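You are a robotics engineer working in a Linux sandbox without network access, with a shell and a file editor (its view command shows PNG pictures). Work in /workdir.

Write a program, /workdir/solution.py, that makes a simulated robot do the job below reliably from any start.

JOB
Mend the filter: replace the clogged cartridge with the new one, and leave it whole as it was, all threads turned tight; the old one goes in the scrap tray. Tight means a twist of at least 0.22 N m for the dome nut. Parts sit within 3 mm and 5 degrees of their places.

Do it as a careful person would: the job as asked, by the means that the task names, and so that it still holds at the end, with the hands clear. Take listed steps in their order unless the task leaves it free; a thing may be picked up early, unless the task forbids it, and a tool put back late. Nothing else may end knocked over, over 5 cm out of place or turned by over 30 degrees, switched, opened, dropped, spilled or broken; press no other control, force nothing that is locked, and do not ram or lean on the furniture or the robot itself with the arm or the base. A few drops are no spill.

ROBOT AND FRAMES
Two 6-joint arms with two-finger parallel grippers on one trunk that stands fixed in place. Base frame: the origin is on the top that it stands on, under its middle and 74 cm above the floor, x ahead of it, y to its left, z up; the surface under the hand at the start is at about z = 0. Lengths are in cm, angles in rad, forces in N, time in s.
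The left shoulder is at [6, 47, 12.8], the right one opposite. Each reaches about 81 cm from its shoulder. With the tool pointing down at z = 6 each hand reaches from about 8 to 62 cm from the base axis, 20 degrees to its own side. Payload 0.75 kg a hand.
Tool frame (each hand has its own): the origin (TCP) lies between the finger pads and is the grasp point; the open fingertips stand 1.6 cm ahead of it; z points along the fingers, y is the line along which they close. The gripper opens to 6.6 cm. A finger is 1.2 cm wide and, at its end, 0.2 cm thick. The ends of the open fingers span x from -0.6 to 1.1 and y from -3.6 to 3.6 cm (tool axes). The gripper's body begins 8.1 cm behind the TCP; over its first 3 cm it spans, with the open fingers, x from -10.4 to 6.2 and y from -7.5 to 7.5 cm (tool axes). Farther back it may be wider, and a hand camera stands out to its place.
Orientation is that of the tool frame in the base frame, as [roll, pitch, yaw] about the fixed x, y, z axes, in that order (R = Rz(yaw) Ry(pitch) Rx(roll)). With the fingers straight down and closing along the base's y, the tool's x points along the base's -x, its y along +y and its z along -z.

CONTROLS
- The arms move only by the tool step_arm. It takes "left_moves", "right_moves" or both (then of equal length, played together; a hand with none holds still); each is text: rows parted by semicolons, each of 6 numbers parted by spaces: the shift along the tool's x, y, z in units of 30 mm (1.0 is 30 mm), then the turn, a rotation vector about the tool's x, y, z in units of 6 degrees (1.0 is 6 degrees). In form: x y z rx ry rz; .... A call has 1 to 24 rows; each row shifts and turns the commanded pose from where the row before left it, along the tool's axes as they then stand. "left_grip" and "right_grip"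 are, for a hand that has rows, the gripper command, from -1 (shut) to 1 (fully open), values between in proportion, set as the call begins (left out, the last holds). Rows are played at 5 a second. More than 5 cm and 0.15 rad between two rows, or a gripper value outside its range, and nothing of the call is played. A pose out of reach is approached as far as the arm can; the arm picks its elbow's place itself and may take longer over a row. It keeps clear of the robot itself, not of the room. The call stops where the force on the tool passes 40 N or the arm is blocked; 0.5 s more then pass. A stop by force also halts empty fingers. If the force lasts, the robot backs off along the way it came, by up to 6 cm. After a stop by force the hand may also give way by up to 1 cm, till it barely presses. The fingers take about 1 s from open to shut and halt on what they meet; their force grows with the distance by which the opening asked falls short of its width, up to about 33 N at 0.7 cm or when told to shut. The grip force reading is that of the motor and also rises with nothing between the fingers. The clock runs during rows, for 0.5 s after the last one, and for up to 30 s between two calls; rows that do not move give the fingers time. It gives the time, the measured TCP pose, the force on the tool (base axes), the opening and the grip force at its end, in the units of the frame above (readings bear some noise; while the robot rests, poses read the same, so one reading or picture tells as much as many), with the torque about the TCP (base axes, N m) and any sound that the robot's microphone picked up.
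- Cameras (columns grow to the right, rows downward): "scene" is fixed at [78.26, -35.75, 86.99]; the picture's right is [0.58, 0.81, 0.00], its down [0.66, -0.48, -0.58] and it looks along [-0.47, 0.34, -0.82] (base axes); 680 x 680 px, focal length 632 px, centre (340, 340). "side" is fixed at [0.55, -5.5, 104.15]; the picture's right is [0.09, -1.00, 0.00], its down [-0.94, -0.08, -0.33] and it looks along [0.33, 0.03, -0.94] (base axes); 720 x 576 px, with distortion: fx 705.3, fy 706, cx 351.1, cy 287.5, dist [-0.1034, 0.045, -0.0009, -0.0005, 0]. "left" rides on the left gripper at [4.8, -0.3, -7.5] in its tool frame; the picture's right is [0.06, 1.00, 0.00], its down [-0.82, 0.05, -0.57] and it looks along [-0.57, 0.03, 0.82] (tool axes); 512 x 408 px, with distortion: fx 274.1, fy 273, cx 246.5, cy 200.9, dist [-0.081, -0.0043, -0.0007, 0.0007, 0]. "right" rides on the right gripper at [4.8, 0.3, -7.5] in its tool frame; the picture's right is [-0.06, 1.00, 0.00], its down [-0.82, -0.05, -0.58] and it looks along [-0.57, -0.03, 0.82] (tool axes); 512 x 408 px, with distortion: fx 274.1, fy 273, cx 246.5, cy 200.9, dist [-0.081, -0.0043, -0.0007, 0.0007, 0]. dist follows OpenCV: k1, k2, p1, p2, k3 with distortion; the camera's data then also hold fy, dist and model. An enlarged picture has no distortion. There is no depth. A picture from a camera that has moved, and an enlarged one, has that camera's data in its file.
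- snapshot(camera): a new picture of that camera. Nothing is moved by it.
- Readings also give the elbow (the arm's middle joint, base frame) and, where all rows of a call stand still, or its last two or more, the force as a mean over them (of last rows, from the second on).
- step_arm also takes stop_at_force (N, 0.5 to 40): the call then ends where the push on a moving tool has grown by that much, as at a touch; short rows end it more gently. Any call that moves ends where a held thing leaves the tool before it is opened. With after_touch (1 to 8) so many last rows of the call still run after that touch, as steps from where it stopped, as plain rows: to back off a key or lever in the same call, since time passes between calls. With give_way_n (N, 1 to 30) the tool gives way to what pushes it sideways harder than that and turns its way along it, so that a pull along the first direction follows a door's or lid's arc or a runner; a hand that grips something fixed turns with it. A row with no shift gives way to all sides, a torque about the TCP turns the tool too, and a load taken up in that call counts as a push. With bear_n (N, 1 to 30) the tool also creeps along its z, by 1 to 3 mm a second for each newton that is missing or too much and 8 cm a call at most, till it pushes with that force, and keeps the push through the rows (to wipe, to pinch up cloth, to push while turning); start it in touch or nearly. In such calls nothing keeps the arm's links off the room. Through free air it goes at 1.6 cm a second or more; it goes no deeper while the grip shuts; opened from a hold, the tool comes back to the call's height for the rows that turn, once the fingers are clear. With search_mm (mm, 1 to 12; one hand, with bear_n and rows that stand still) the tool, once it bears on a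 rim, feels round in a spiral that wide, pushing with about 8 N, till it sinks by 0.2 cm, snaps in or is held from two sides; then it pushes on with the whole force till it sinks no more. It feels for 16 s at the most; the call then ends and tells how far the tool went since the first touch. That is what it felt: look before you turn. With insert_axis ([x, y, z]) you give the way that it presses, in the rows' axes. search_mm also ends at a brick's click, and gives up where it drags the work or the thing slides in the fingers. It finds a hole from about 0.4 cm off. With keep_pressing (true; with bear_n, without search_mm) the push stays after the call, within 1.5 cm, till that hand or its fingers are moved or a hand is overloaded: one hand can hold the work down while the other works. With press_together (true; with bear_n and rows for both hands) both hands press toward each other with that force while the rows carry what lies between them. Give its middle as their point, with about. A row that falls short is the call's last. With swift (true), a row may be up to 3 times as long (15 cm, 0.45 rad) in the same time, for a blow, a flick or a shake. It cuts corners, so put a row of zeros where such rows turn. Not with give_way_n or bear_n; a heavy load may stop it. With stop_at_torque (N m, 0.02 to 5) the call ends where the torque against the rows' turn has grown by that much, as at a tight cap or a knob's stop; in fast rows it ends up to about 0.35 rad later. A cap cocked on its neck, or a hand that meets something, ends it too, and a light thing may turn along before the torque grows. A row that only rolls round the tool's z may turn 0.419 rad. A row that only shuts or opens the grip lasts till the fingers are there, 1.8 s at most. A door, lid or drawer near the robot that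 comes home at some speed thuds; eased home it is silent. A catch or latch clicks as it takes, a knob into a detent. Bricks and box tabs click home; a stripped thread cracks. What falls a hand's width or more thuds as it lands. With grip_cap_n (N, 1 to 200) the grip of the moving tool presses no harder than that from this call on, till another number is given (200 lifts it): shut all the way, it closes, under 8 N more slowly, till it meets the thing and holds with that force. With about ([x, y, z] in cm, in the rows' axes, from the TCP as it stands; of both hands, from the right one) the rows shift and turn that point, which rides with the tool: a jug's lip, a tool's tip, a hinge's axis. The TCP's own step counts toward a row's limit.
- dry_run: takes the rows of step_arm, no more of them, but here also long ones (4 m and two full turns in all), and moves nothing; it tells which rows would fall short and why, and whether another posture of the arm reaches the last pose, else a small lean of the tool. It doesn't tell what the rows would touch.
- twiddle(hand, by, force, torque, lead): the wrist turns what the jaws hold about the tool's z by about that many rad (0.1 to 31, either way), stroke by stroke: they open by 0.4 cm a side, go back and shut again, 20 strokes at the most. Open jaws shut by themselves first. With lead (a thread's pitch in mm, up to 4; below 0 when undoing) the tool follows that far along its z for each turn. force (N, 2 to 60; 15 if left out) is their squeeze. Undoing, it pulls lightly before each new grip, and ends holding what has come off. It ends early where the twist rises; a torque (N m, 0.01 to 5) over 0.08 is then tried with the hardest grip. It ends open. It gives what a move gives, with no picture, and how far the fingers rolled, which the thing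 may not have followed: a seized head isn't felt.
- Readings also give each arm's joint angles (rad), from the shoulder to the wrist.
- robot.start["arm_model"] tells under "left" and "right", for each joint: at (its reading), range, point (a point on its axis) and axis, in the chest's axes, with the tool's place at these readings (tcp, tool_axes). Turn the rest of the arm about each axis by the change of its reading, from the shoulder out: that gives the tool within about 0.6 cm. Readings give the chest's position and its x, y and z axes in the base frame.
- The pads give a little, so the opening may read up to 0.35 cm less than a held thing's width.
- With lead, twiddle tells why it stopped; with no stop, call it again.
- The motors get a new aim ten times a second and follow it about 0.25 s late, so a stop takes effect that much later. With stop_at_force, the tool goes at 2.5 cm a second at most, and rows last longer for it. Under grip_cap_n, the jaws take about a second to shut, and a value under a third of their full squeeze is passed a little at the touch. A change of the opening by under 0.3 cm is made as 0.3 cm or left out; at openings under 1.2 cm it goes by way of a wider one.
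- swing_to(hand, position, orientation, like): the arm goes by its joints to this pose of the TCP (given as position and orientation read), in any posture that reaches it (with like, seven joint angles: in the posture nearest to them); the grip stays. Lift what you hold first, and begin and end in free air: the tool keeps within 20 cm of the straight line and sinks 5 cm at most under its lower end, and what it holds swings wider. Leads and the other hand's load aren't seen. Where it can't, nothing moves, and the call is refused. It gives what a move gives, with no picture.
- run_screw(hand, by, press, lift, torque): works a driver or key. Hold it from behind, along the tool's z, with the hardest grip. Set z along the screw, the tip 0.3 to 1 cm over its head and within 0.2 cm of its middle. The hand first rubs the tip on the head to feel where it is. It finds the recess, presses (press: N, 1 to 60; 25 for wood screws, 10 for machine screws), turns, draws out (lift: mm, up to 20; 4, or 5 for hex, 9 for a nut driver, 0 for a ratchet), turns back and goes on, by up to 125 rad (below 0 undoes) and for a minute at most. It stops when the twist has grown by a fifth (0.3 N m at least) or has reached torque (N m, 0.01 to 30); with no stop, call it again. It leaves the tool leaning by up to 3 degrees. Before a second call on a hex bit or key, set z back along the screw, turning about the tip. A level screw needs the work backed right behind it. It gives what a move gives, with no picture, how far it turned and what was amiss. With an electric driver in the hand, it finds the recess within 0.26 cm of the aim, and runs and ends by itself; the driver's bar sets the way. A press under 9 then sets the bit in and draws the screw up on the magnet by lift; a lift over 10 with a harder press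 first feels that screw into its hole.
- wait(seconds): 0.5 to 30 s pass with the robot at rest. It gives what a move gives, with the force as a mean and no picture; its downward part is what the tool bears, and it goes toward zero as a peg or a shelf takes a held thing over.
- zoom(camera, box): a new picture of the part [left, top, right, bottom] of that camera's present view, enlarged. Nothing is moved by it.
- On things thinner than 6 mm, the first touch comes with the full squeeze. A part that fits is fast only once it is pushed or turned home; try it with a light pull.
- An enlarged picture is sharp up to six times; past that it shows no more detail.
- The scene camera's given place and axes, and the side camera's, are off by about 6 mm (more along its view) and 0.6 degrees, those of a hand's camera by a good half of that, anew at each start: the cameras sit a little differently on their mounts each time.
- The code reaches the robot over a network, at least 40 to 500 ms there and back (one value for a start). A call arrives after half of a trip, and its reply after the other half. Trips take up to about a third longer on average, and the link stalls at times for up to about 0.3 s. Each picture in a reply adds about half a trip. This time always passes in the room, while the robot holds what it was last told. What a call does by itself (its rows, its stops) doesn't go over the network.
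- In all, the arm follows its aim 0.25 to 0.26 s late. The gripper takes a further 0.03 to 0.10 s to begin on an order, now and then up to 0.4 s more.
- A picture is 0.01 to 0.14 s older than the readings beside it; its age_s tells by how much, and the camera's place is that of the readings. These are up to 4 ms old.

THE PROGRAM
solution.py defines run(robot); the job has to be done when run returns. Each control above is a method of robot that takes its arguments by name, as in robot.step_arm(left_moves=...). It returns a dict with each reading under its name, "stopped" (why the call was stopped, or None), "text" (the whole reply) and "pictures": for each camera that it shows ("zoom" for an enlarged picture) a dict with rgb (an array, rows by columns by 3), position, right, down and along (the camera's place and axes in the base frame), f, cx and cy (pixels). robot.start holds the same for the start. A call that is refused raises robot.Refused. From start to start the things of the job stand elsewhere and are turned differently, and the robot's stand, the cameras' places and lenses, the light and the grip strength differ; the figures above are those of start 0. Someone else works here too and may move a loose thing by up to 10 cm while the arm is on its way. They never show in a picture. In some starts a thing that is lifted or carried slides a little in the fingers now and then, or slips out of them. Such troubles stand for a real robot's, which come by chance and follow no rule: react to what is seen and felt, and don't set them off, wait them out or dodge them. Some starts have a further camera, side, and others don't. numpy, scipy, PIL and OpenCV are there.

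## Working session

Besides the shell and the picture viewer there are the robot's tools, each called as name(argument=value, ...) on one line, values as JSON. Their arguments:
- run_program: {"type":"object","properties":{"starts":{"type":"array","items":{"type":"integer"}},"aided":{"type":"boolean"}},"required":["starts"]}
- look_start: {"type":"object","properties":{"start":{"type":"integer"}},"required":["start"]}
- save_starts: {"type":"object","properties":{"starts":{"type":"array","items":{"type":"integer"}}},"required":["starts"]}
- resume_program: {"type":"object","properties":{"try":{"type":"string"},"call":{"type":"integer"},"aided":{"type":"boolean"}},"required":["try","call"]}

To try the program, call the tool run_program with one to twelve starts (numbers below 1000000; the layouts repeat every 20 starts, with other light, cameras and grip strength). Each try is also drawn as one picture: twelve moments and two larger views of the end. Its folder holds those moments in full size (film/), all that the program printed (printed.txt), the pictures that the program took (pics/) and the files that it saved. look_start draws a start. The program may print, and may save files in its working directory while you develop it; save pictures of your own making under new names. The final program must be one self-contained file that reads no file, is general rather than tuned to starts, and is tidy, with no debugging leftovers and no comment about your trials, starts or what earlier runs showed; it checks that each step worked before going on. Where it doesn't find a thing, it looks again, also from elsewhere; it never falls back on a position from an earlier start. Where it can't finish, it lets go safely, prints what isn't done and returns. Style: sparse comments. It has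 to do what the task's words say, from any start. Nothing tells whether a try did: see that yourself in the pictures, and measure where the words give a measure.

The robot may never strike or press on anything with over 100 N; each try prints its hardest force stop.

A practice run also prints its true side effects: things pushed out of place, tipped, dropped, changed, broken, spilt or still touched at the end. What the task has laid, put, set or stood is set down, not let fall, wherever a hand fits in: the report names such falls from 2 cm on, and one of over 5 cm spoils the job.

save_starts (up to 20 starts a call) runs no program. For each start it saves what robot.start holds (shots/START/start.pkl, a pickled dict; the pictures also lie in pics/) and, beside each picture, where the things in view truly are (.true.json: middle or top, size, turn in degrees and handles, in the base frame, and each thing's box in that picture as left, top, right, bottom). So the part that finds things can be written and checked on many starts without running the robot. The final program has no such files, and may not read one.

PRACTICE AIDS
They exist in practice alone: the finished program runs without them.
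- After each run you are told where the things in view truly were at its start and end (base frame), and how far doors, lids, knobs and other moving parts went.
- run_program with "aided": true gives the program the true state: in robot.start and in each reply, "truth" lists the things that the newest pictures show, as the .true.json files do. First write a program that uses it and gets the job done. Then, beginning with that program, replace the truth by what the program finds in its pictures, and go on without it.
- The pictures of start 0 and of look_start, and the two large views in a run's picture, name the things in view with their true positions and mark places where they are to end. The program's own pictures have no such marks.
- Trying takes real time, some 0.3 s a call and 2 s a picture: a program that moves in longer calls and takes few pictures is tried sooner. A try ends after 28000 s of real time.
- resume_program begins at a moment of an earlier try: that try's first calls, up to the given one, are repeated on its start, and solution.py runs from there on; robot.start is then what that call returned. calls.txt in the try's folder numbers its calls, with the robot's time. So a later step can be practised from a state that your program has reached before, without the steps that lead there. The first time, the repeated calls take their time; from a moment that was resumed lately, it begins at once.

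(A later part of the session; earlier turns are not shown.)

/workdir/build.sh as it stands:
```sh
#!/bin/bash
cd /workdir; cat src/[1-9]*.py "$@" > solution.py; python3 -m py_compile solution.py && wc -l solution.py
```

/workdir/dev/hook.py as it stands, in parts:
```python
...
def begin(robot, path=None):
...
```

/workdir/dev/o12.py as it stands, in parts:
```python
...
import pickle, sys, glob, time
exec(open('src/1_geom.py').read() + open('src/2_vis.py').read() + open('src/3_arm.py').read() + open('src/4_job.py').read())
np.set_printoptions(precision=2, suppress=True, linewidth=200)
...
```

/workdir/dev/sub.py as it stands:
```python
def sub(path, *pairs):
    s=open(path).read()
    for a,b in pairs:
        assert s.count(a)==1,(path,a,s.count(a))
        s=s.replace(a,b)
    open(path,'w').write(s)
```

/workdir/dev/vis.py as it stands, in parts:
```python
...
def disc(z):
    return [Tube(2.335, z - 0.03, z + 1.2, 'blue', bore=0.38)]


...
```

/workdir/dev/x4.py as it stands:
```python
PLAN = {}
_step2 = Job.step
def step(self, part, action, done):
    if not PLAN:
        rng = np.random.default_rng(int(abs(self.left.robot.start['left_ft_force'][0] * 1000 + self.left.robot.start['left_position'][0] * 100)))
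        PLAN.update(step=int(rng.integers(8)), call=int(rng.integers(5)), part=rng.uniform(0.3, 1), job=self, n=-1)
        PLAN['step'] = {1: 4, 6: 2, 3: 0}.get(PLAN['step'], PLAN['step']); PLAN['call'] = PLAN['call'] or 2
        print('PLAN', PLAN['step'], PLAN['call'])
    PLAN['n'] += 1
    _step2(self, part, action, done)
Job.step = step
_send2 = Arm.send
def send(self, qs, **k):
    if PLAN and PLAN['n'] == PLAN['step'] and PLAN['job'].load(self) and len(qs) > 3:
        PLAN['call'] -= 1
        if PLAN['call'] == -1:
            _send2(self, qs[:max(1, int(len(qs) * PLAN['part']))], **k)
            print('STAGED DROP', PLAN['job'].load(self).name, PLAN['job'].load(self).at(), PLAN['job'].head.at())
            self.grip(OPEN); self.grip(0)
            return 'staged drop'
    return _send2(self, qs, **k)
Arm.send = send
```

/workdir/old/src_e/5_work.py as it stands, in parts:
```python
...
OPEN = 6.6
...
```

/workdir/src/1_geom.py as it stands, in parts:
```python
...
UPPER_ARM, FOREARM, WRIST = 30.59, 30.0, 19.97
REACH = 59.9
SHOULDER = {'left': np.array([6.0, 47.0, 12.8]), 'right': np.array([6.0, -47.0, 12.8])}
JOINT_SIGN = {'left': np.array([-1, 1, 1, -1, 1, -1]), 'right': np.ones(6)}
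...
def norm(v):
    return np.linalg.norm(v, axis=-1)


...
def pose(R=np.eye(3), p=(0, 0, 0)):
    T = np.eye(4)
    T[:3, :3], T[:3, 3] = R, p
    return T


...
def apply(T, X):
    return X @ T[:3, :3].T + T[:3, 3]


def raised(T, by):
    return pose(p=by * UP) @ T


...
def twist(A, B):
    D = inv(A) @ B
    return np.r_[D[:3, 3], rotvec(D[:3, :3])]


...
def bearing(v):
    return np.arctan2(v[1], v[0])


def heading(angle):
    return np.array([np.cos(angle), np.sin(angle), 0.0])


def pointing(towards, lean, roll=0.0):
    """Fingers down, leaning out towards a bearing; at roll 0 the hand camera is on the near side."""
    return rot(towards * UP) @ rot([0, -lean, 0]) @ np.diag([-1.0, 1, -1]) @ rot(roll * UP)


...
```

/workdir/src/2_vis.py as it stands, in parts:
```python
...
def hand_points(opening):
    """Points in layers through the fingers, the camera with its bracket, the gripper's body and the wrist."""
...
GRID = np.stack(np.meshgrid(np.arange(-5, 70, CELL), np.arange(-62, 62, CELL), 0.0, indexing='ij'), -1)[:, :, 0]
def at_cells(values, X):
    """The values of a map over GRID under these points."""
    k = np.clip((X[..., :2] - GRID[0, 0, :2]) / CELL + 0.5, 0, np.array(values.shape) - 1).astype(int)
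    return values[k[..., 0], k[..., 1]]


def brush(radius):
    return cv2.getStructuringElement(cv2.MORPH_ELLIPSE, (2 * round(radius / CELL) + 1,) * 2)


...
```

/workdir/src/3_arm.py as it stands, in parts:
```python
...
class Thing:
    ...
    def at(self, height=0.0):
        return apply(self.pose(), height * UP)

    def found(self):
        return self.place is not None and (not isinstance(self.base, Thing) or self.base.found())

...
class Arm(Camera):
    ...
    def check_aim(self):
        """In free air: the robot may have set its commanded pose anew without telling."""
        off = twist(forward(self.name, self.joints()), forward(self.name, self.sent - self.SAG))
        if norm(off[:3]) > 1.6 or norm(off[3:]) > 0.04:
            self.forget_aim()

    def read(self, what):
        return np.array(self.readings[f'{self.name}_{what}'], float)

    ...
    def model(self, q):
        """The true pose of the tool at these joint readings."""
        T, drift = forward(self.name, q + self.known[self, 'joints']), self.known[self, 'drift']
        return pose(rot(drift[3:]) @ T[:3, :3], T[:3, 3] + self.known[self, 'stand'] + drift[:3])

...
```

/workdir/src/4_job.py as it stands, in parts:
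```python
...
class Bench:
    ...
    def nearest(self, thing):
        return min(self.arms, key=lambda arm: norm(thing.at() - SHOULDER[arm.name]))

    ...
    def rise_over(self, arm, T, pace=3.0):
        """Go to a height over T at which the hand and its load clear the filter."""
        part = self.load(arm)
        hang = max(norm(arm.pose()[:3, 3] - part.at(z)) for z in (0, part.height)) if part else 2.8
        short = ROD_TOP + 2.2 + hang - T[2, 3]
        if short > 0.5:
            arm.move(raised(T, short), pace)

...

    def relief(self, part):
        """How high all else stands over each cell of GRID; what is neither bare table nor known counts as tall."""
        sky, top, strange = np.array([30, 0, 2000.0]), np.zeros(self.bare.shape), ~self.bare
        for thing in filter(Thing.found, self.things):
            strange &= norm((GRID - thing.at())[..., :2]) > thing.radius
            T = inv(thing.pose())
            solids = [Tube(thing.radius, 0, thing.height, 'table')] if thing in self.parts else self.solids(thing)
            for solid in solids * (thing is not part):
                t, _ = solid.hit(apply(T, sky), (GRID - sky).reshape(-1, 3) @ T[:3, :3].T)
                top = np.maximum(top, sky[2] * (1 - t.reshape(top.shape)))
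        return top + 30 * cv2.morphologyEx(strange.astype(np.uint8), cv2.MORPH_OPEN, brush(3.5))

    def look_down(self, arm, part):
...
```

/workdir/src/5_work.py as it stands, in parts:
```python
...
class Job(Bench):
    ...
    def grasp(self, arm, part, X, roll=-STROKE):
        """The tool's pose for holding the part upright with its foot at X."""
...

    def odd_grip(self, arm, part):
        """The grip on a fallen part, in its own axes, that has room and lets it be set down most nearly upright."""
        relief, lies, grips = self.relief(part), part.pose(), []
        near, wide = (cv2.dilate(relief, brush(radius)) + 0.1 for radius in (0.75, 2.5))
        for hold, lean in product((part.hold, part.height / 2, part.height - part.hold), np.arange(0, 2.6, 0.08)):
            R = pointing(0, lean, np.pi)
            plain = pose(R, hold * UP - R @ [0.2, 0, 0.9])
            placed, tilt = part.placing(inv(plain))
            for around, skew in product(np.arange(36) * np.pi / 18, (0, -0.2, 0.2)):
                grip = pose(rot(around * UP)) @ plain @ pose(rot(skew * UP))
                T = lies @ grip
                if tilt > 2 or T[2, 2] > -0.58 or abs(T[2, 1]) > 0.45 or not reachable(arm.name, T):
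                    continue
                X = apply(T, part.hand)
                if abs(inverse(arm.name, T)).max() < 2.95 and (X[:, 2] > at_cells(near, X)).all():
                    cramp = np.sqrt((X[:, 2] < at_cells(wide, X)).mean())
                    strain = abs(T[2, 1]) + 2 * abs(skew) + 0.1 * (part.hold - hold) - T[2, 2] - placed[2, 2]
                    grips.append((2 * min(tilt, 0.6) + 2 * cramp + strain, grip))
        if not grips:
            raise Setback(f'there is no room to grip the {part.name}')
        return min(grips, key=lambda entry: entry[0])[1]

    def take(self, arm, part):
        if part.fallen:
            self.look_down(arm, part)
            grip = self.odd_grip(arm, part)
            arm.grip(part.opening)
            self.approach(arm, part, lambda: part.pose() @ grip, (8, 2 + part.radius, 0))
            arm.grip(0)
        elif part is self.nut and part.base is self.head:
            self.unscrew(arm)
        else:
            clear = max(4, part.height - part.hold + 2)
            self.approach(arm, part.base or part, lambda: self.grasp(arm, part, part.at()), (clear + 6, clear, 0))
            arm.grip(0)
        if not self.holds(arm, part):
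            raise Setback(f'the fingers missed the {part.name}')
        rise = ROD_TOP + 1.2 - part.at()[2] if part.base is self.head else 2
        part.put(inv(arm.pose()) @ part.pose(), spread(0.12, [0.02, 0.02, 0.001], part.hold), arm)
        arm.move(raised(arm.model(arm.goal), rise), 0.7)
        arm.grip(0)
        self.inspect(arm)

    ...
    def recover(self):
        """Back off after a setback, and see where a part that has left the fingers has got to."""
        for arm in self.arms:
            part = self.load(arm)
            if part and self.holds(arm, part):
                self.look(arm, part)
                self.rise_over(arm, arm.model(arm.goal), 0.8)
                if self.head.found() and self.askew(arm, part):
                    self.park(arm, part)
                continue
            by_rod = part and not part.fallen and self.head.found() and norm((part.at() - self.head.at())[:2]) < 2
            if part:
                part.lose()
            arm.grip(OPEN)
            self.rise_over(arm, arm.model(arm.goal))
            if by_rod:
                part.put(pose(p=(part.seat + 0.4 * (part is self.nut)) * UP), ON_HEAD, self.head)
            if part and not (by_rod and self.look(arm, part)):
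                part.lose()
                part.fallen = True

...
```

```bash
cd /workdir && cp -r src old/src_f && cat > dev/x5.py <<'E'
def run(robot):
    np.set_printoptions(precision=2, suppress=True)
    r = robot.start
    here = pose(Rotation.from_euler('xyz', r['right_orientation']).as_matrix(), r['right_position'])
    def ask(Ts):
        poses = [here] + Ts
        rows = [twist(a, b) / np.repeat([3, np.radians(6)], 3) for a, b in zip(poses, poses[1:])]
        return robot.dry_run(right_moves=';'.join(' '.join(f'{v:.5f}' for v in row) for row in rows))
    a = ask([raised(here, -k) for k in (1, 2, 3, 4)])
    print({k: v for k, v in a.items() if k != 'pictures'})
    a = ask([raised(here, 2)])
    print({k: v for k, v in a.items() if k != 'pictures'})
    for y in (-40, -34, -28, -22, -16, -10, -4):
        line = ''
        for x in (10, 12, 14, 16, 18, 20, 22, 24, 27, 30):
            X = np.array([x, y, 1.5])
            T = pose(pointing(bearing(X - SHOULDER['right']) - 0.35, 0.5, np.pi), X)
            t = ask([raised(here, 12), raised(T, 16), raised(T, 8), T])['text']
            line += ' | %d %s' % (x, t[:70].replace('\n', ' '))
        print(y, line)
E
cat src/1_geom.py dev/x5.py > solution.py
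```

```text
(no output)
```

resume_program(try="040_start138", call=287)

```text
start 138: the program ran to its end; ended at 567 s after 72 calls; force stops 0; side effects: none; picture: runs/041_start138/film.png
truly, at the start (base frame, cm): filter head middle [36.1, -0.3, 8.0], turned -97.0 degrees; new cartridge middle [31.1, 13.7, 4.0], turned -70.0 degrees; pressure disc middle [36.1, -0.3, 13.4], turned -97.0 degrees; filter dome middle [36.1, -0.3, 9.4], turned -97.0 degrees; dome nut middle [36.1, -0.3, 15.4], turned -97.0 degrees; clogged cartridge middle [36.1, -0.3, 8.8], turned -97.0 degrees; scrap top [40.9, -27.5, 0.4], turned -108.0 degrees; scrap tray middle [40.9, -27.5, 1.8], turned -108.0 degrees; filter leaflet middle [55.1, 24.2, 13.3], turned -88.0 degrees
truly, at the end (base frame, cm): filter head middle [36.1, -0.3, 8.0], turned -97.0 degrees; new cartridge middle [36.1, -0.3, 8.8], turned -78.0 degrees; pressure disc middle [16.8, -26.1, 0.6], turned -94.0 degrees; filter dome middle [7.4, -17.8, 5.4], turned -123.0 degrees; dome nut middle [23.7, -11.9, 0.8], turned 59.0 degrees; clogged cartridge middle [40.7, -27.8, 4.4], turned -125.0 degrees; scrap top [40.9, -27.5, 0.4], turned -108.0 degrees; scrap tray middle [40.9, -27.5, 1.8], turned -108.0 degrees; filter leaflet middle [55.1, 24.2, 13.3], turned -88.0 degrees
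uld meet the robo
-34  | 10 right hand would fall short: row 3, 4 (row 3: the arm would meet the r | 12 right hand would fall short: row 3, 4 (row 3: the arm would meet the r | 14 right hand would fall short: row 4 (row 4: the arm would meet the robo | 16 right hand would fall short: row 4 (row 4: the arm would meet the robo | 18 right hand would fall short: row 4 (row 4: the arm would meet the robo | 20 right hand would fall short: row 4 (row 4: the arm would meet the robo | 22 right hand would fall short: row 4 (row 4: the arm would meet the robo | 24 right hand would fall short: row 4 (row 4: the arm would meet the robo | 27 right hand would fall short: row 4 (row 4: the arm would meet the robo | 30 every row is in reach
-28  | 10 right hand would fall short: row 4 (row 4: the arm would meet the robo | 12 right hand would fall short: row 4 (row 4: the arm would meet the robo | 14 right hand would fall short: row 4 (row 4: the arm would meet the robo | 16 right hand would fall short: row 4 (row 4: the arm would meet the robo | 18 right hand would fall short: row 4 (row 4: the arm would meet the robo | 20 right hand would fall short: row 4 (row 4: the arm would meet the robo | 22 right hand would fall short: row 4 (row 4: the arm would meet the robo | 24 every row is in reach | 27 every row is in reach | 30 every row is in reach
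-22  | 10 right hand would fall short: row 4 (row 4: the arm would meet the robo | 12 every row is in reach | 14 every row is in reach | 16 every row is in reach | 18 every row is in reach | 20 every row is in reach | 22 every row is in reach | 24 every row is in reach | 27 every row is in reach | 30 every row is in reach
-16  | 10 every row is in reach | 12 every row is in reach | 14 every row is in reach | 16 every row is in reach | 18 every row is in reach | 20 every row is in reach | 22 every row is in reach | 24 every row is in reach | 27 every row is in reach | 30 every row is in reach
-10  | 10 every row is in reach | 12 every row is in reach | 14 every row is in reach | 16 every row is in reach | 18 every row is in reach | 20 every row is in reach | 22 every row is in reach | 24 every row is in reach | 27 every row is in reach | 30 every row is in reach
-4  | 10 every row is in reach | 12 every row is in reach | 14 every row is in reach | 16 every row is in reach | 18 every row is in reach | 20 every row is in reach | 22 every row is in reach | 24 every row is in reach | 27 every row is in reach | 30 every row is in reach
```

```bash
cd /workdir && head -3 runs/041_start138/printed.txt | cut -c1-1200
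```

```text
{'stopped': None, 'text': "right hand would fall short: row 2, 3, 4 (row 2: the arm would meet the robot's body; short by 0.5 cm and 0.0 rad; no clear posture reaches the last pose from here; it does with the tool turned by [-0.157, -0.175, -0.122] rad about the base axes)", 'right hand would fall short': "row 2, 3, 4 (row 2: the arm would meet the robot's body; short by 0.5 cm and 0.0 rad; no clear posture reaches the last pose from here; it does with the tool turned by [-0.157, -0.175, -0.122] rad about the base axes)"}
{'stopped': None, 'text': 'every row is in reach', 'every row is in reach': ''}
-40  | 10 right hand would fall short: row 2, 3, 4 (row 2: the arm would meet th | 12 right hand would fall short: row 3, 4 (row 3: the arm would meet the r | 14 right hand would fall short: row 3, 4 (row 3: the arm would meet the r | 16 right hand would fall short: row 3, 4 (row 3: the arm would meet the r | 18 right hand would fall short: row 3, 4 (row 3: the arm would meet the r | 20 right hand would fall short: row 4 (row 4: the arm would meet the robo | 22 right hand would fall short: row 4 (row 4: the arm would meet the robo | 24 right hand would fall short: row 4 (row 4: the arm would meet the robo | 27 right hand would fall short: row 4 (row 4: the arm would meet the robo | 30 right hand would fall short: row 4 (row 4: the arm would meet the robo
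```

View /workdir/runs/041_start138/film.png

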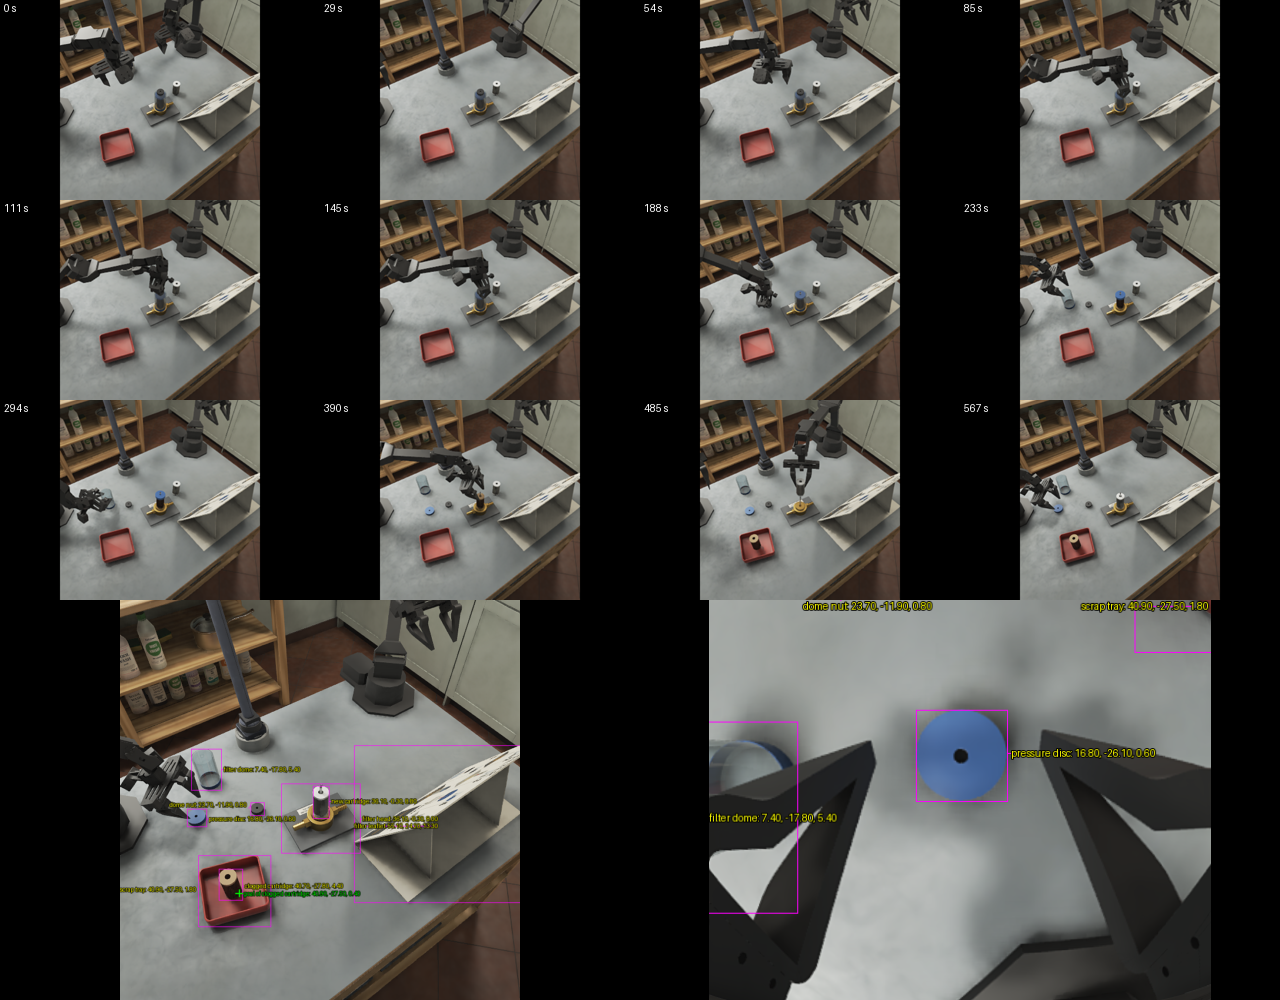

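```bash
cd /workdir && python3 - <<'E'
import sys; sys.path.insert(0,'dev')
from sub import sub
sub('src/4_job.py',
("""        return top + 30 * cv2.morphologyEx(strange.astype(np.uint8), cv2.MORPH_OPEN, brush(3.5))
""","""        for shoulder in SHOULDER.values():
            top[norm((GRID - shoulder)[..., :2]) < ARM_FOOT] = shoulder[2]
        return top + 30 * cv2.morphologyEx(strange.astype(np.uint8), cv2.MORPH_OPEN, brush(3.5))
"""))
sub('src/1_geom.py', ("REACH = 59.9\n", "REACH, ARM_FOOT = 59.9, 12.5\n"))
E
cat > dev/o17.py <<'E'
import glob, pickle, sys
exec(''.join(open(f).read() for f in sorted(glob.glob('src/[1-9]*.py'))) + open('dev/hook.py').read())
class Fake:
    start = {}; Refused = ValueError
    def snapshot(s, camera): raise KeyError
def clearance(j, arm, part):
    T = j.grasp(arm, part, part.at()); X = apply(T, part.hand)
    near = cv2.dilate(j.relief(part), brush(0.75))
    gap = X[:, 2] - at_cells(near, X); bad = (gap < 0) & (at_cells(near, X) > 0)
    return bad.sum(), X[gap.argmin()], gap.min(), norm((X - SHOULDER[arm.name])[:, :2]).min(), norm((part.at() - SHOULDER[arm.name])[:2])
for p in sorted(sum((glob.glob('runs/%s_start*/fit_*.pkl' % r) for r in sys.argv[1:]), [])):
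    try: j = begin(Fake(), p[5:-4])
    except Exception as e: print(p, 'skip', repr(e)); continue
    part = getattr(j, p.split('fit_')[1][:-4])
    if not part.found() or part.base: continue
    arm = j.nearest(part)
    n, X, g, r, d = clearance(j, arm, part)
    print(p, arm.name, part.at(), 'bad', n, X, '%.2f' % g, 'foot %.1f dist %.1f' % (r, d))
j = begin(Fake(), '040_start138/fit_disc')
for d in (23, 24, 25, 26, 27, 28):
    j.disc.place = pose(p=np.r_[SHOULDER['right'][:2], 0] + d * heading(0.9)); print(d, clearance(j, j.right, j.disc))
E
timeout 550 python3 dev/o17.py 039 040 02[4-8] > /tmp/o17.txt; grep -c "bad 0" /tmp/o17.txt; grep -v "bad 0" /tmp/o17.txt | cut -c1-200 | head -60
```

```text
110
runs/024_start41/fit_dome.pkl right [  9.06 -18.2   -0.  ] bad 5 [  4.22 -36.24  27.64] -15.16 foot 9.7 dist 29.0
runs/024_start78/fit_dome.pkl right [ 16.98 -20.    -0.  ] bad 2 [  8.51 -36.49  28.01] -14.79 foot 10.3 dist 29.1
runs/024_start80/fit_dome.pkl right [ 11.04 -17.93  -0.01] bad 2 [  6.23 -35.93  27.93] -14.87 foot 10.6 dist 29.5
runs/024_start83/fit_disc.pkl right [ 25.16 -25.81   0.01] bad 4 [ 10.8  -37.46  21.87] -20.93 foot 9.5 dist 28.6
runs/024_start87/fit_dome.pkl left [ 8.92 17.78 -0.  ] bad 1 [ 6.63 36.33 28.18] -14.62 foot 10.7 dist 29.4
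runs/024_start90/fit_new.pkl left [22.9  27.08  0.  ] bad 17 [ 7.84 37.03 26.23] -16.57 foot 7.2 dist 26.1
runs/024_start94/fit_new.pkl left [17.29 17.89  0.  ] bad 1 [ 9.32 36.08 25.39] -17.41 foot 11.4 dist 31.2
runs/024_start97/fit_disc.pkl right [  7.   -17.7    0.01] bad 3 [  4.83 -35.87  22.28] -20.52 foot 10.7 dist 29.3
runs/039_start121/fit_disc.pkl right [ 10.98 -17.7    0.  ] bad 1 [  7.54 -35.84  22.43] -20.37 foot 11.3 dist 29.7
runs/039_start121/fit_dome.pkl right [ 35.16 -41.96   0.  ] bad 4 [ 17.31 -42.39  28.36] -14.44 foot 11.1 dist 29.6
runs/039_start123/fit_disc.pkl right [ 23.11 -23.82   0.01] bad 3 [ 10.56 -37.89  21.79] -21.01 foot 9.6 dist 28.8
runs/039_start123/fit_new.pkl left [33.56 21.02  0.  ] bad 3 [36.48 21.39 14.07] -15.93 foot 19.0 dist 37.9
runs/039_start126/fit_dome.pkl right [ 17.01 -19.96  -0.  ] bad 3 [  8.01 -37.03  27.32] -15.48 foot 9.6 dist 29.2
runs/039_start127/fit_dome.pkl left [ 9.   17.94 -0.01] bad 3 [ 5.31 36.49 27.67] -15.13 foot 10.0 dist 29.2
runs/039_start128/fit_new.pkl left [20.01 24.7   0.01] bad 25 [10.78 36.93 20.96] -21.84 foot 6.8 dist 26.3
runs/040_start130/fit_dome.pkl left [35.25 45.73  0.01] bad 9 [16.85 42.42 27.47] -15.33 foot 9.8 dist 29.3
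runs/040_start130/fit_new.pkl left [23.02 26.89  0.  ] bad 31 [11.73 36.78 21.04] -21.76 foot 6.9 dist 26.3
runs/040_start133/fit_new.pkl left [15.55 27.14  0.  ] bad 135 [ 6.98 36.19  6.19] -36.61 foot 3.1 dist 22.0
23 (np.int64(75), array([  8.91, -37.14,  17.45]), np.float64(-25.348474704494045), np.float64(4.480700663715991), np.float64(22.996812385171882))
24 (np.int64(45), array([ 10.58, -38.06,  17.45]), np.float64(-25.348474704494045), np.float64(5.477793337609149), np.float64(23.99681221208451))
25 (np.int64(23), array([  6.59, -36.59,  22.38]), np.float64(-20.422824245621438), np.float64(6.475782635944015), np.float64(24.996812052845883))
26 (np.int64(10), array([  7.84, -36.83,  22.38]), np.float64(-20.42282424562144), np.float64(7.474309412405587), np.float64(25.99681190585789))
27 (np.int64(5), array([  9.09, -37.07,  22.38]), np.float64(-20.422824245621438), np.float64(8.473183653925728), np.float64(26.996811769759177))
28 (np.int64(1), array([ 11.59, -39.35,  22.38]), np.float64(-20.422824245621438), np.float64(9.472295440577216), np.float64(27.996811643382905))
```

```bash
cd /workdir && python3 - <<'E'
import sys; sys.path.insert(0,'dev')
from sub import sub
sub('src/4_job.py',
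("""        for shoulder in SHOULDER.values():
            top[norm((GRID - shoulder)[..., :2]) < ARM_FOOT] = shoulder[2]
        return top + 30 * cv2""","""        for shoulder, (radius, height) in product(SHOULDER.values(), ARM_FOOT):
            top[norm((GRID - shoulder)[..., :2]) < radius] = height
        return top + tall * cv2"""),
("def relief(self, part):", "def relief(self, part, tall=30):"))
sub('src/1_geom.py', ("REACH, ARM_FOOT = 59.9, 12.5\n", "REACH = 59.9\nARM_FOOT = ((12.5, 4.6), (7.5, 15))\n"))
sub('src/5_work.py',
("""    def odd_grip(self, arm, part):
""",'''    def crowded(self, arm, part):
        """Whether something stands in the way of the usual grasp."""
        X = apply(self.grasp(arm, part, part.at()), hand_points(OPEN))
        return (X[:, 2].clip(0) < at_cells(cv2.dilate(self.relief(part, tall=0), brush(0.5)), X)).any()

    def odd_grip(self, arm, part):
'''),
("""    def take(self, arm, part):
        if part.fallen:
""","""    def take(self, arm, part):
        if part.fallen or not part.base and self.crowded(arm, part):
            part.fallen = True
"""),
("(8, 2 + part.radius, 0))", "(part.radius + 3, part.radius + 1, 0))"),
("""                self.rise_over(arm, arm.model(arm.goal), 0.8)
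""","""                self.rise_over(arm, arm.model(arm.goal), 0.8)
                arm.check_aim()
"""),
("""            self.rise_over(arm, arm.model(arm.goal))
            if by_rod:""","""            self.rise_over(arm, arm.model(arm.goal))
            arm.check_aim()
            if by_rod:"""))
s=open('dev/o17.py').read()
s=s.replace("X = apply(T, part.hand)","X = apply(T, hand_points(OPEN))").replace("j.relief(part), brush(0.75)","j.relief(part,0), brush(0.5)")
open('dev/o17.py','w').write(s)
E
timeout 550 python3 dev/o17.py 039 040 02[4-8] > /tmp/o17.txt; grep -c "bad 0" /tmp/o17.txt; grep -v "bad 0" /tmp/o17.txt | cut -c1-200 | head -60
```

```text
128
23 (np.int64(15), array([  9.7 , -35.49,   2.24]), np.float64(-2.3564733065627523), np.float64(4.480700663715991), np.float64(22.996812385171882))
24 (np.int64(9), array([ 10.33, -34.7 ,   2.24]), np.float64(-2.3564733065627523), np.float64(5.477793337609149), np.float64(23.99681221208451))
25 (np.int64(2), array([ 11.99, -35.62,   2.24]), np.float64(-2.3564733065627523), np.float64(6.475782635944015), np.float64(24.996812052845883))
26 (np.int64(0), array([ 20.41, -23.85,   0.25]), np.float64(0.2539465570686652), np.float64(7.474309412405587), np.float64(25.99681190585789))
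27 (np.int64(0), array([ 21.03, -23.07,   0.25]), np.float64(0.2539465570686652), np.float64(8.473183653925728), np.float64(26.996811769759177))
28 (np.int64(0), array([ 21.65, -22.29,   0.25]), np.float64(0.2539465570686652), np.float64(9.472295440577216), np.float64(27.996811643382905))
```

```bash
cd /workdir && ./build.sh dev/hook.py dev/full.py dev/x4.py && python3 -c "import solution" && grep -n "crowded" solution.py
```

```text
1617 solution.py
1155:    def crowded(self, arm, part):
1183:        if part.fallen or not part.base and self.crowded(arm, part):
```

run_program(starts=[126,133,138], aided=true)

```text
start 126: the program ran to its end; ended at 1382 s after 643 calls; force stops 0; side effects: none; picture: runs/042_start126/film.png
truly, at the start (base frame, cm): filter head middle [35.3, 1.0, 8.0], turned -86.0 degrees; new cartridge middle [31.6, 15.5, 4.0], turned -90.0 degrees; pressure disc middle [35.3, 1.0, 13.4], turned -86.0 degrees; filter dome middle [35.3, 1.0, 9.4], turned -86.0 degrees; dome nut middle [35.3, 1.0, 15.4], turned -86.0 degrees; clogged cartridge middle [35.3, 1.0, 8.8], turned -86.0 degrees; scrap top [35.5, -30.8, 0.4], turned -98.0 degrees; scrap tray middle [35.5, -30.8, 1.8], turned -98.0 degrees; filter leaflet middle [58.8, 23.0, 13.3], turned -90.0 degrees
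truly, at the end (base frame, cm): filter head middle [35.4, 1.2, 8.0], turned -86.0 degrees; new cartridge middle [35.4, 1.1, 8.8], turned -92.0 degrees; pressure disc middle [35.4, 1.1, 13.4], turned -75.0 degrees; filter dome middle [35.4, 1.2, 9.4], turned -90.0 degrees; dome nut middle [35.4, 1.2, 15.4], turned 126.0 degrees; clogged cartridge middle [35.4, -31.0, 4.4], turned -119.0 degrees; scrap top [35.5, -30.8, 0.4], turned -98.0 degrees; scrap tray middle [35.5, -30.8, 1.8], turned -98.0 degrees; filter leaflet middle [58.8, 23.0, 13.3], turned -90.0 degrees
me nut local [ 0.    0.   14.68] true rel [0.  0.  7.4]
The filter is mended.
                                                                                                                                                                                                                                                                                                                                                                                                                                                                                                                                                                                                                                                                                                                                                                                                                                                                                                                                                                                                                                                                                                                                                                                                                                                                                                                                                                                                                                                                                                                                                                                                                                                                                                                                                                                                                 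                                                                                                                                                                                                                                                                                                                                                                                                                                                                                                                                                                                                                                                                               
END t 1381.7 left []

start 133: the program ran to its end; ended at 914 s after 485 calls; force stops 0; side effects: none; picture: runs/042_start133/film.png
truly, at the start (base frame, cm): filter head middle [19.8, 1.5, 8.0], turned -82.0 degrees; new cartridge middle [15.6, 27.1, 4.0], turned -105.0 degrees; pressure disc middle [19.8, 1.5, 13.4], turned -82.0 degrees; filter dome middle [19.8, 1.5, 9.4], turned -82.0 degrees; dome nut middle [19.8, 1.5, 15.4], turned -82.0 degrees; clogged cartridge middle [19.8, 1.5, 8.8], turned -82.0 degrees; scrap top [21.7, -20.6, 0.4], turned -112.0 degrees; filter leaflet middle [40.7, 35.2, 13.3], turned -86.0 degrees; scrap tray middle [21.7, -20.6, 1.8], turned -112.0 degrees
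truly, at the end (base frame, cm): filter head middle [19.8, 1.5, 8.0], turned -82.0 degrees; new cartridge middle [19.9, 1.4, 8.8], turned -114.0 degrees; pressure disc middle [19.8, 1.5, 13.4], turned -83.0 degrees; filter dome middle [19.8, 1.5, 9.4], turned -82.0 degrees; dome nut middle [19.8, 1.5, 15.4], turned 13.0 degrees; clogged cartridge middle [21.6, -20.9, 4.4], turned -97.0 degrees; scrap top [21.7, -20.6, 0.4], turned -112.0 degrees; filter leaflet middle [40.7, 35.2, 13.3], turned -86.0 degrees; scrap tray middle [21.7, -20.6, 1.8], turned -112.0 degrees
ome nut local [ 0.    0.   14.68] true rel [0.  0.  7.4]
The filter is mended.
                                                                                                                                                                                                                                                                                                                                                                                                                                                                                                                                                                                                                                                                                                                                                                                                                                                                                                                                                                                                                                                                                                                                                                                                                                                                                                                                                                                                                                                                                                                                                                                                                                                                                                                                                                                                               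                                                                                                                                                                                                                                                                                                                                                                                                                                                                                                                                                                                                                                                                                 
END t 914.2 left []

start 138: the program ran to its end; ended at 786 s after 426 calls; force stops 0; side effects: none; picture: runs/042_start138/film.png
truly, at the start (base frame, cm): filter head middle [36.1, -0.3, 8.0], turned -97.0 degrees; new cartridge middle [31.1, 13.7, 4.0], turned -70.0 degrees; pressure disc middle [36.1, -0.3, 13.4], turned -97.0 degrees; filter dome middle [36.1, -0.3, 9.4], turned -97.0 degrees; dome nut middle [36.1, -0.3, 15.4], turned -97.0 degrees; clogged cartridge middle [36.1, -0.3, 8.8], turned -97.0 degrees; scrap top [40.9, -27.5, 0.4], turned -108.0 degrees; scrap tray middle [40.9, -27.5, 1.8], turned -108.0 degrees; filter leaflet middle [55.1, 24.2, 13.3], turned -88.0 degrees
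truly, at the end (base frame, cm): filter head middle [36.1, -0.3, 8.0], turned -97.0 degrees; new cartridge middle [36.1, -0.4, 8.8], turned -75.0 degrees; pressure disc middle [36.0, -0.3, 13.4], turned -91.0 degrees; filter dome middle [36.0, -0.4, 9.4], turned -102.0 degrees; dome nut middle [36.1, -0.3, 15.4], turned 37.0 degrees; clogged cartridge middle [40.9, -27.6, 4.4], turned -125.0 degrees; scrap top [40.9, -27.5, 0.4], turned -108.0 degrees; scrap tray middle [40.9, -27.5, 1.8], turned -108.0 degrees; filter leaflet middle [55.1, 24.2, 13.3], turned -88.0 degrees
ome nut local [ 0.    0.   14.69] true rel [0.  0.  7.4]
The filter is mended.
                                                                                                                                                                                                                                                                                                                                                                                                                                                                                                                                                                                                                                                                                                                                                                                                                                                                                                                                                                                                                                                                                                                                                                                                                                                                                                                                                                                                                                                                                                                                                                                                                                                                                                                                                                                                         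                                                                                                                                                                                                                                                                                                                                                                                                                                                                                                                                                                                                                                                                                       
END t 786.3 left []
```

```bash
cd /workdir && for s in 126 133 138; do echo == $s; grep "STEP\|Setback\|STAGED\|FIRM" runs/042_start$s/printed.txt | cut -c1-170; done; grep -A28 "STEP fit pressure" runs/042_start138/printed.txt | cut -c1-170 | grep -v settle
```

```text
== 126
STEP park dome nut t 50.2 call 21
STEP park dome t 246.3 call 102
STEP park pressure disc t 306.3 call 128
STEP scrap clogged cartridge t 363.8 call 154
STEP fit new cartridge t 440.2 call 190
STEP fit pressure disc t 541.1 call 241
STEP fit dome t 782.8 call 373
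STEP fit dome nut t 874.6 call 416
STAGED DROP dome nut [ 23.02 -12.1   13.77] [35.16  1.13 -0.01]
Setback: the right arm was stopped: staged drop.
STEP tighten dome nut t 1174.8 call 561
  FIRM 0.42 0.43 by 0.462 lag 0.003 3.18
== 133
STEP park dome nut t 43.9 call 23
STEP park dome t 166.5 call 84
STEP park pressure disc t 228.1 call 109
STEP scrap clogged cartridge t 271.2 call 133
STEP fit new cartridge t 321.5 call 160
STEP fit pressure disc t 395.6 call 206
STEP fit dome t 468.3 call 250
STEP fit dome nut t 554.0 call 302
STAGED DROP dome nut [11.1  15.97 17.84] [19.76  1.51 -0.  ]
Setback: the left arm was stopped: staged drop.
STEP tighten dome nut t 747.7 call 403
  FIRM 0.42 0.43 by 0.223 lag 0.005 3.28
== 138
STEP park dome nut t 42.5 call 21
STEP park dome t 183.6 call 87
STEP park pressure disc t 236.6 call 115
STEP scrap clogged cartridge t 284.0 call 142
STEP fit new cartridge t 340.3 call 174
STEP fit pressure disc t 422.9 call 225
STAGED DROP pressure disc [35.76  0.13 16.6 ] [35.61 -0.11 -0.01]
Setback: the right arm was stopped: staged drop.
STEP fit dome t 479.4 call 257
STEP fit dome nut t 553.5 call 302
STEP tighten dome nut t 623.9 call 345
  FIRM 0.42 0.43 by 0.302 lag 0.006 3.2
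STEP fit pressure disc t 422.9 call 225
CHECKPOINT fit_disc call 225 t 422.9
  t438 v60 f55 right pressure disc ok 1.00/97 jump [-0.03 -0.01  0.16] at [ 35.19 -45.95   0.62] tilt 0.0 true [35.5, -46.2, 0.6] 0 -152.0 
  t440 v61 f56 right pressure disc ok 0.97/118 jump [0.   0.01 0.02] at [ 35.19 -45.95   0.62] tilt 0.0 true [35.5, -46.2, 0.6] 0 -152.0 
  t449 v62 f57 right pressure disc ok 1.00/132 jump [0.02 0.03 0.01] at [ 35.2  -45.94   0.62] tilt 0.0 true [35.5, -46.2, 0.6] 0 -152.0 
  t459 v63 f58 right pressure disc ok 0.90/100 jump [0.08 0.08 0.01] at [ 34.98 -45.78   2.5 ] tilt 0.2 true [35.3, -46.0, 2.5] 0 -152.0 [-0.3  -0.    1.84]
  t468 v64 f59 right pressure disc ok 1.00/109 jump [ 0.    0.   -0.01] at [29.3  -4.95 18.56] tilt 0.8 true [29.7, -5.1, 18.5] 1 -92.0 [-0.3  -0.01  1.85]
  t468 v65 f60 right filter head ok 0.98/327 jump [-0.02  0.   -0.05] at [35.61 -0.1   7.94] tilt 0.1 true [36.1, -0.3, 8.0] 0 -97.0 
STAGED DROP pressure disc [35.76  0.13 16.6 ] [35.61 -0.11 -0.01]
Setback: the right arm was stopped: staged drop.
  t479 v66 f61 right pressure disc ok 1.00/106 jump [-0.    0.04  0.13] at [35.6  -0.07 13.51] tilt 0.1 true [36.0, -0.3, 13.4] 0 -91.0 [-0.03 -0.   12.92]
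DONE fit pressure disc local [-0.03 -0.   12.92] true rel [-0.1  0.   5.4]
STEP fit dome t 479.4 call 257
CHECKPOINT fit_dome call 257 t 479.4
  t485 v67 f62 right dome ok 1.00/332 jump [ 0.02 -0.   -0.04] at [ 17.08 -19.86   5.34] tilt 0.0 true [17.5, -20.0, 5.4] 0 -82.0 
  t488 v68 f63 right dome ok 1.00/332 jump [-0.04  0.   -0.01] at [ 17.07 -19.86   5.34] tilt 0.0 true [17.5, -20.0, 5.4] 0 -82.0 
  t496 v69 f64 right dome ok 0.99/263 jump [-0.03  0.02 -0.03] at [ 17.06 -19.85   5.34] tilt 0.0 true [17.5, -20.0, 5.4] 0 -82.0 
  t501 v70 f65 right dome ok 0.97/433 jump [-0.01 -0.06 -0.01] at [ 17.01 -20.17   7.19] tilt 0.4 true [17.4, -20.3, 7.2] 0 -82.0 [-2.91 -0.02  7.16]
  t508 v71 f66 right dome ok 0.99/396 jump [0. 0. 0.] at [29.34 -4.84 23.36] tilt 0.7 true [29.8, -5.0, 23.4] 1 -92.0 [-2.91 -0.02  7.16]
```

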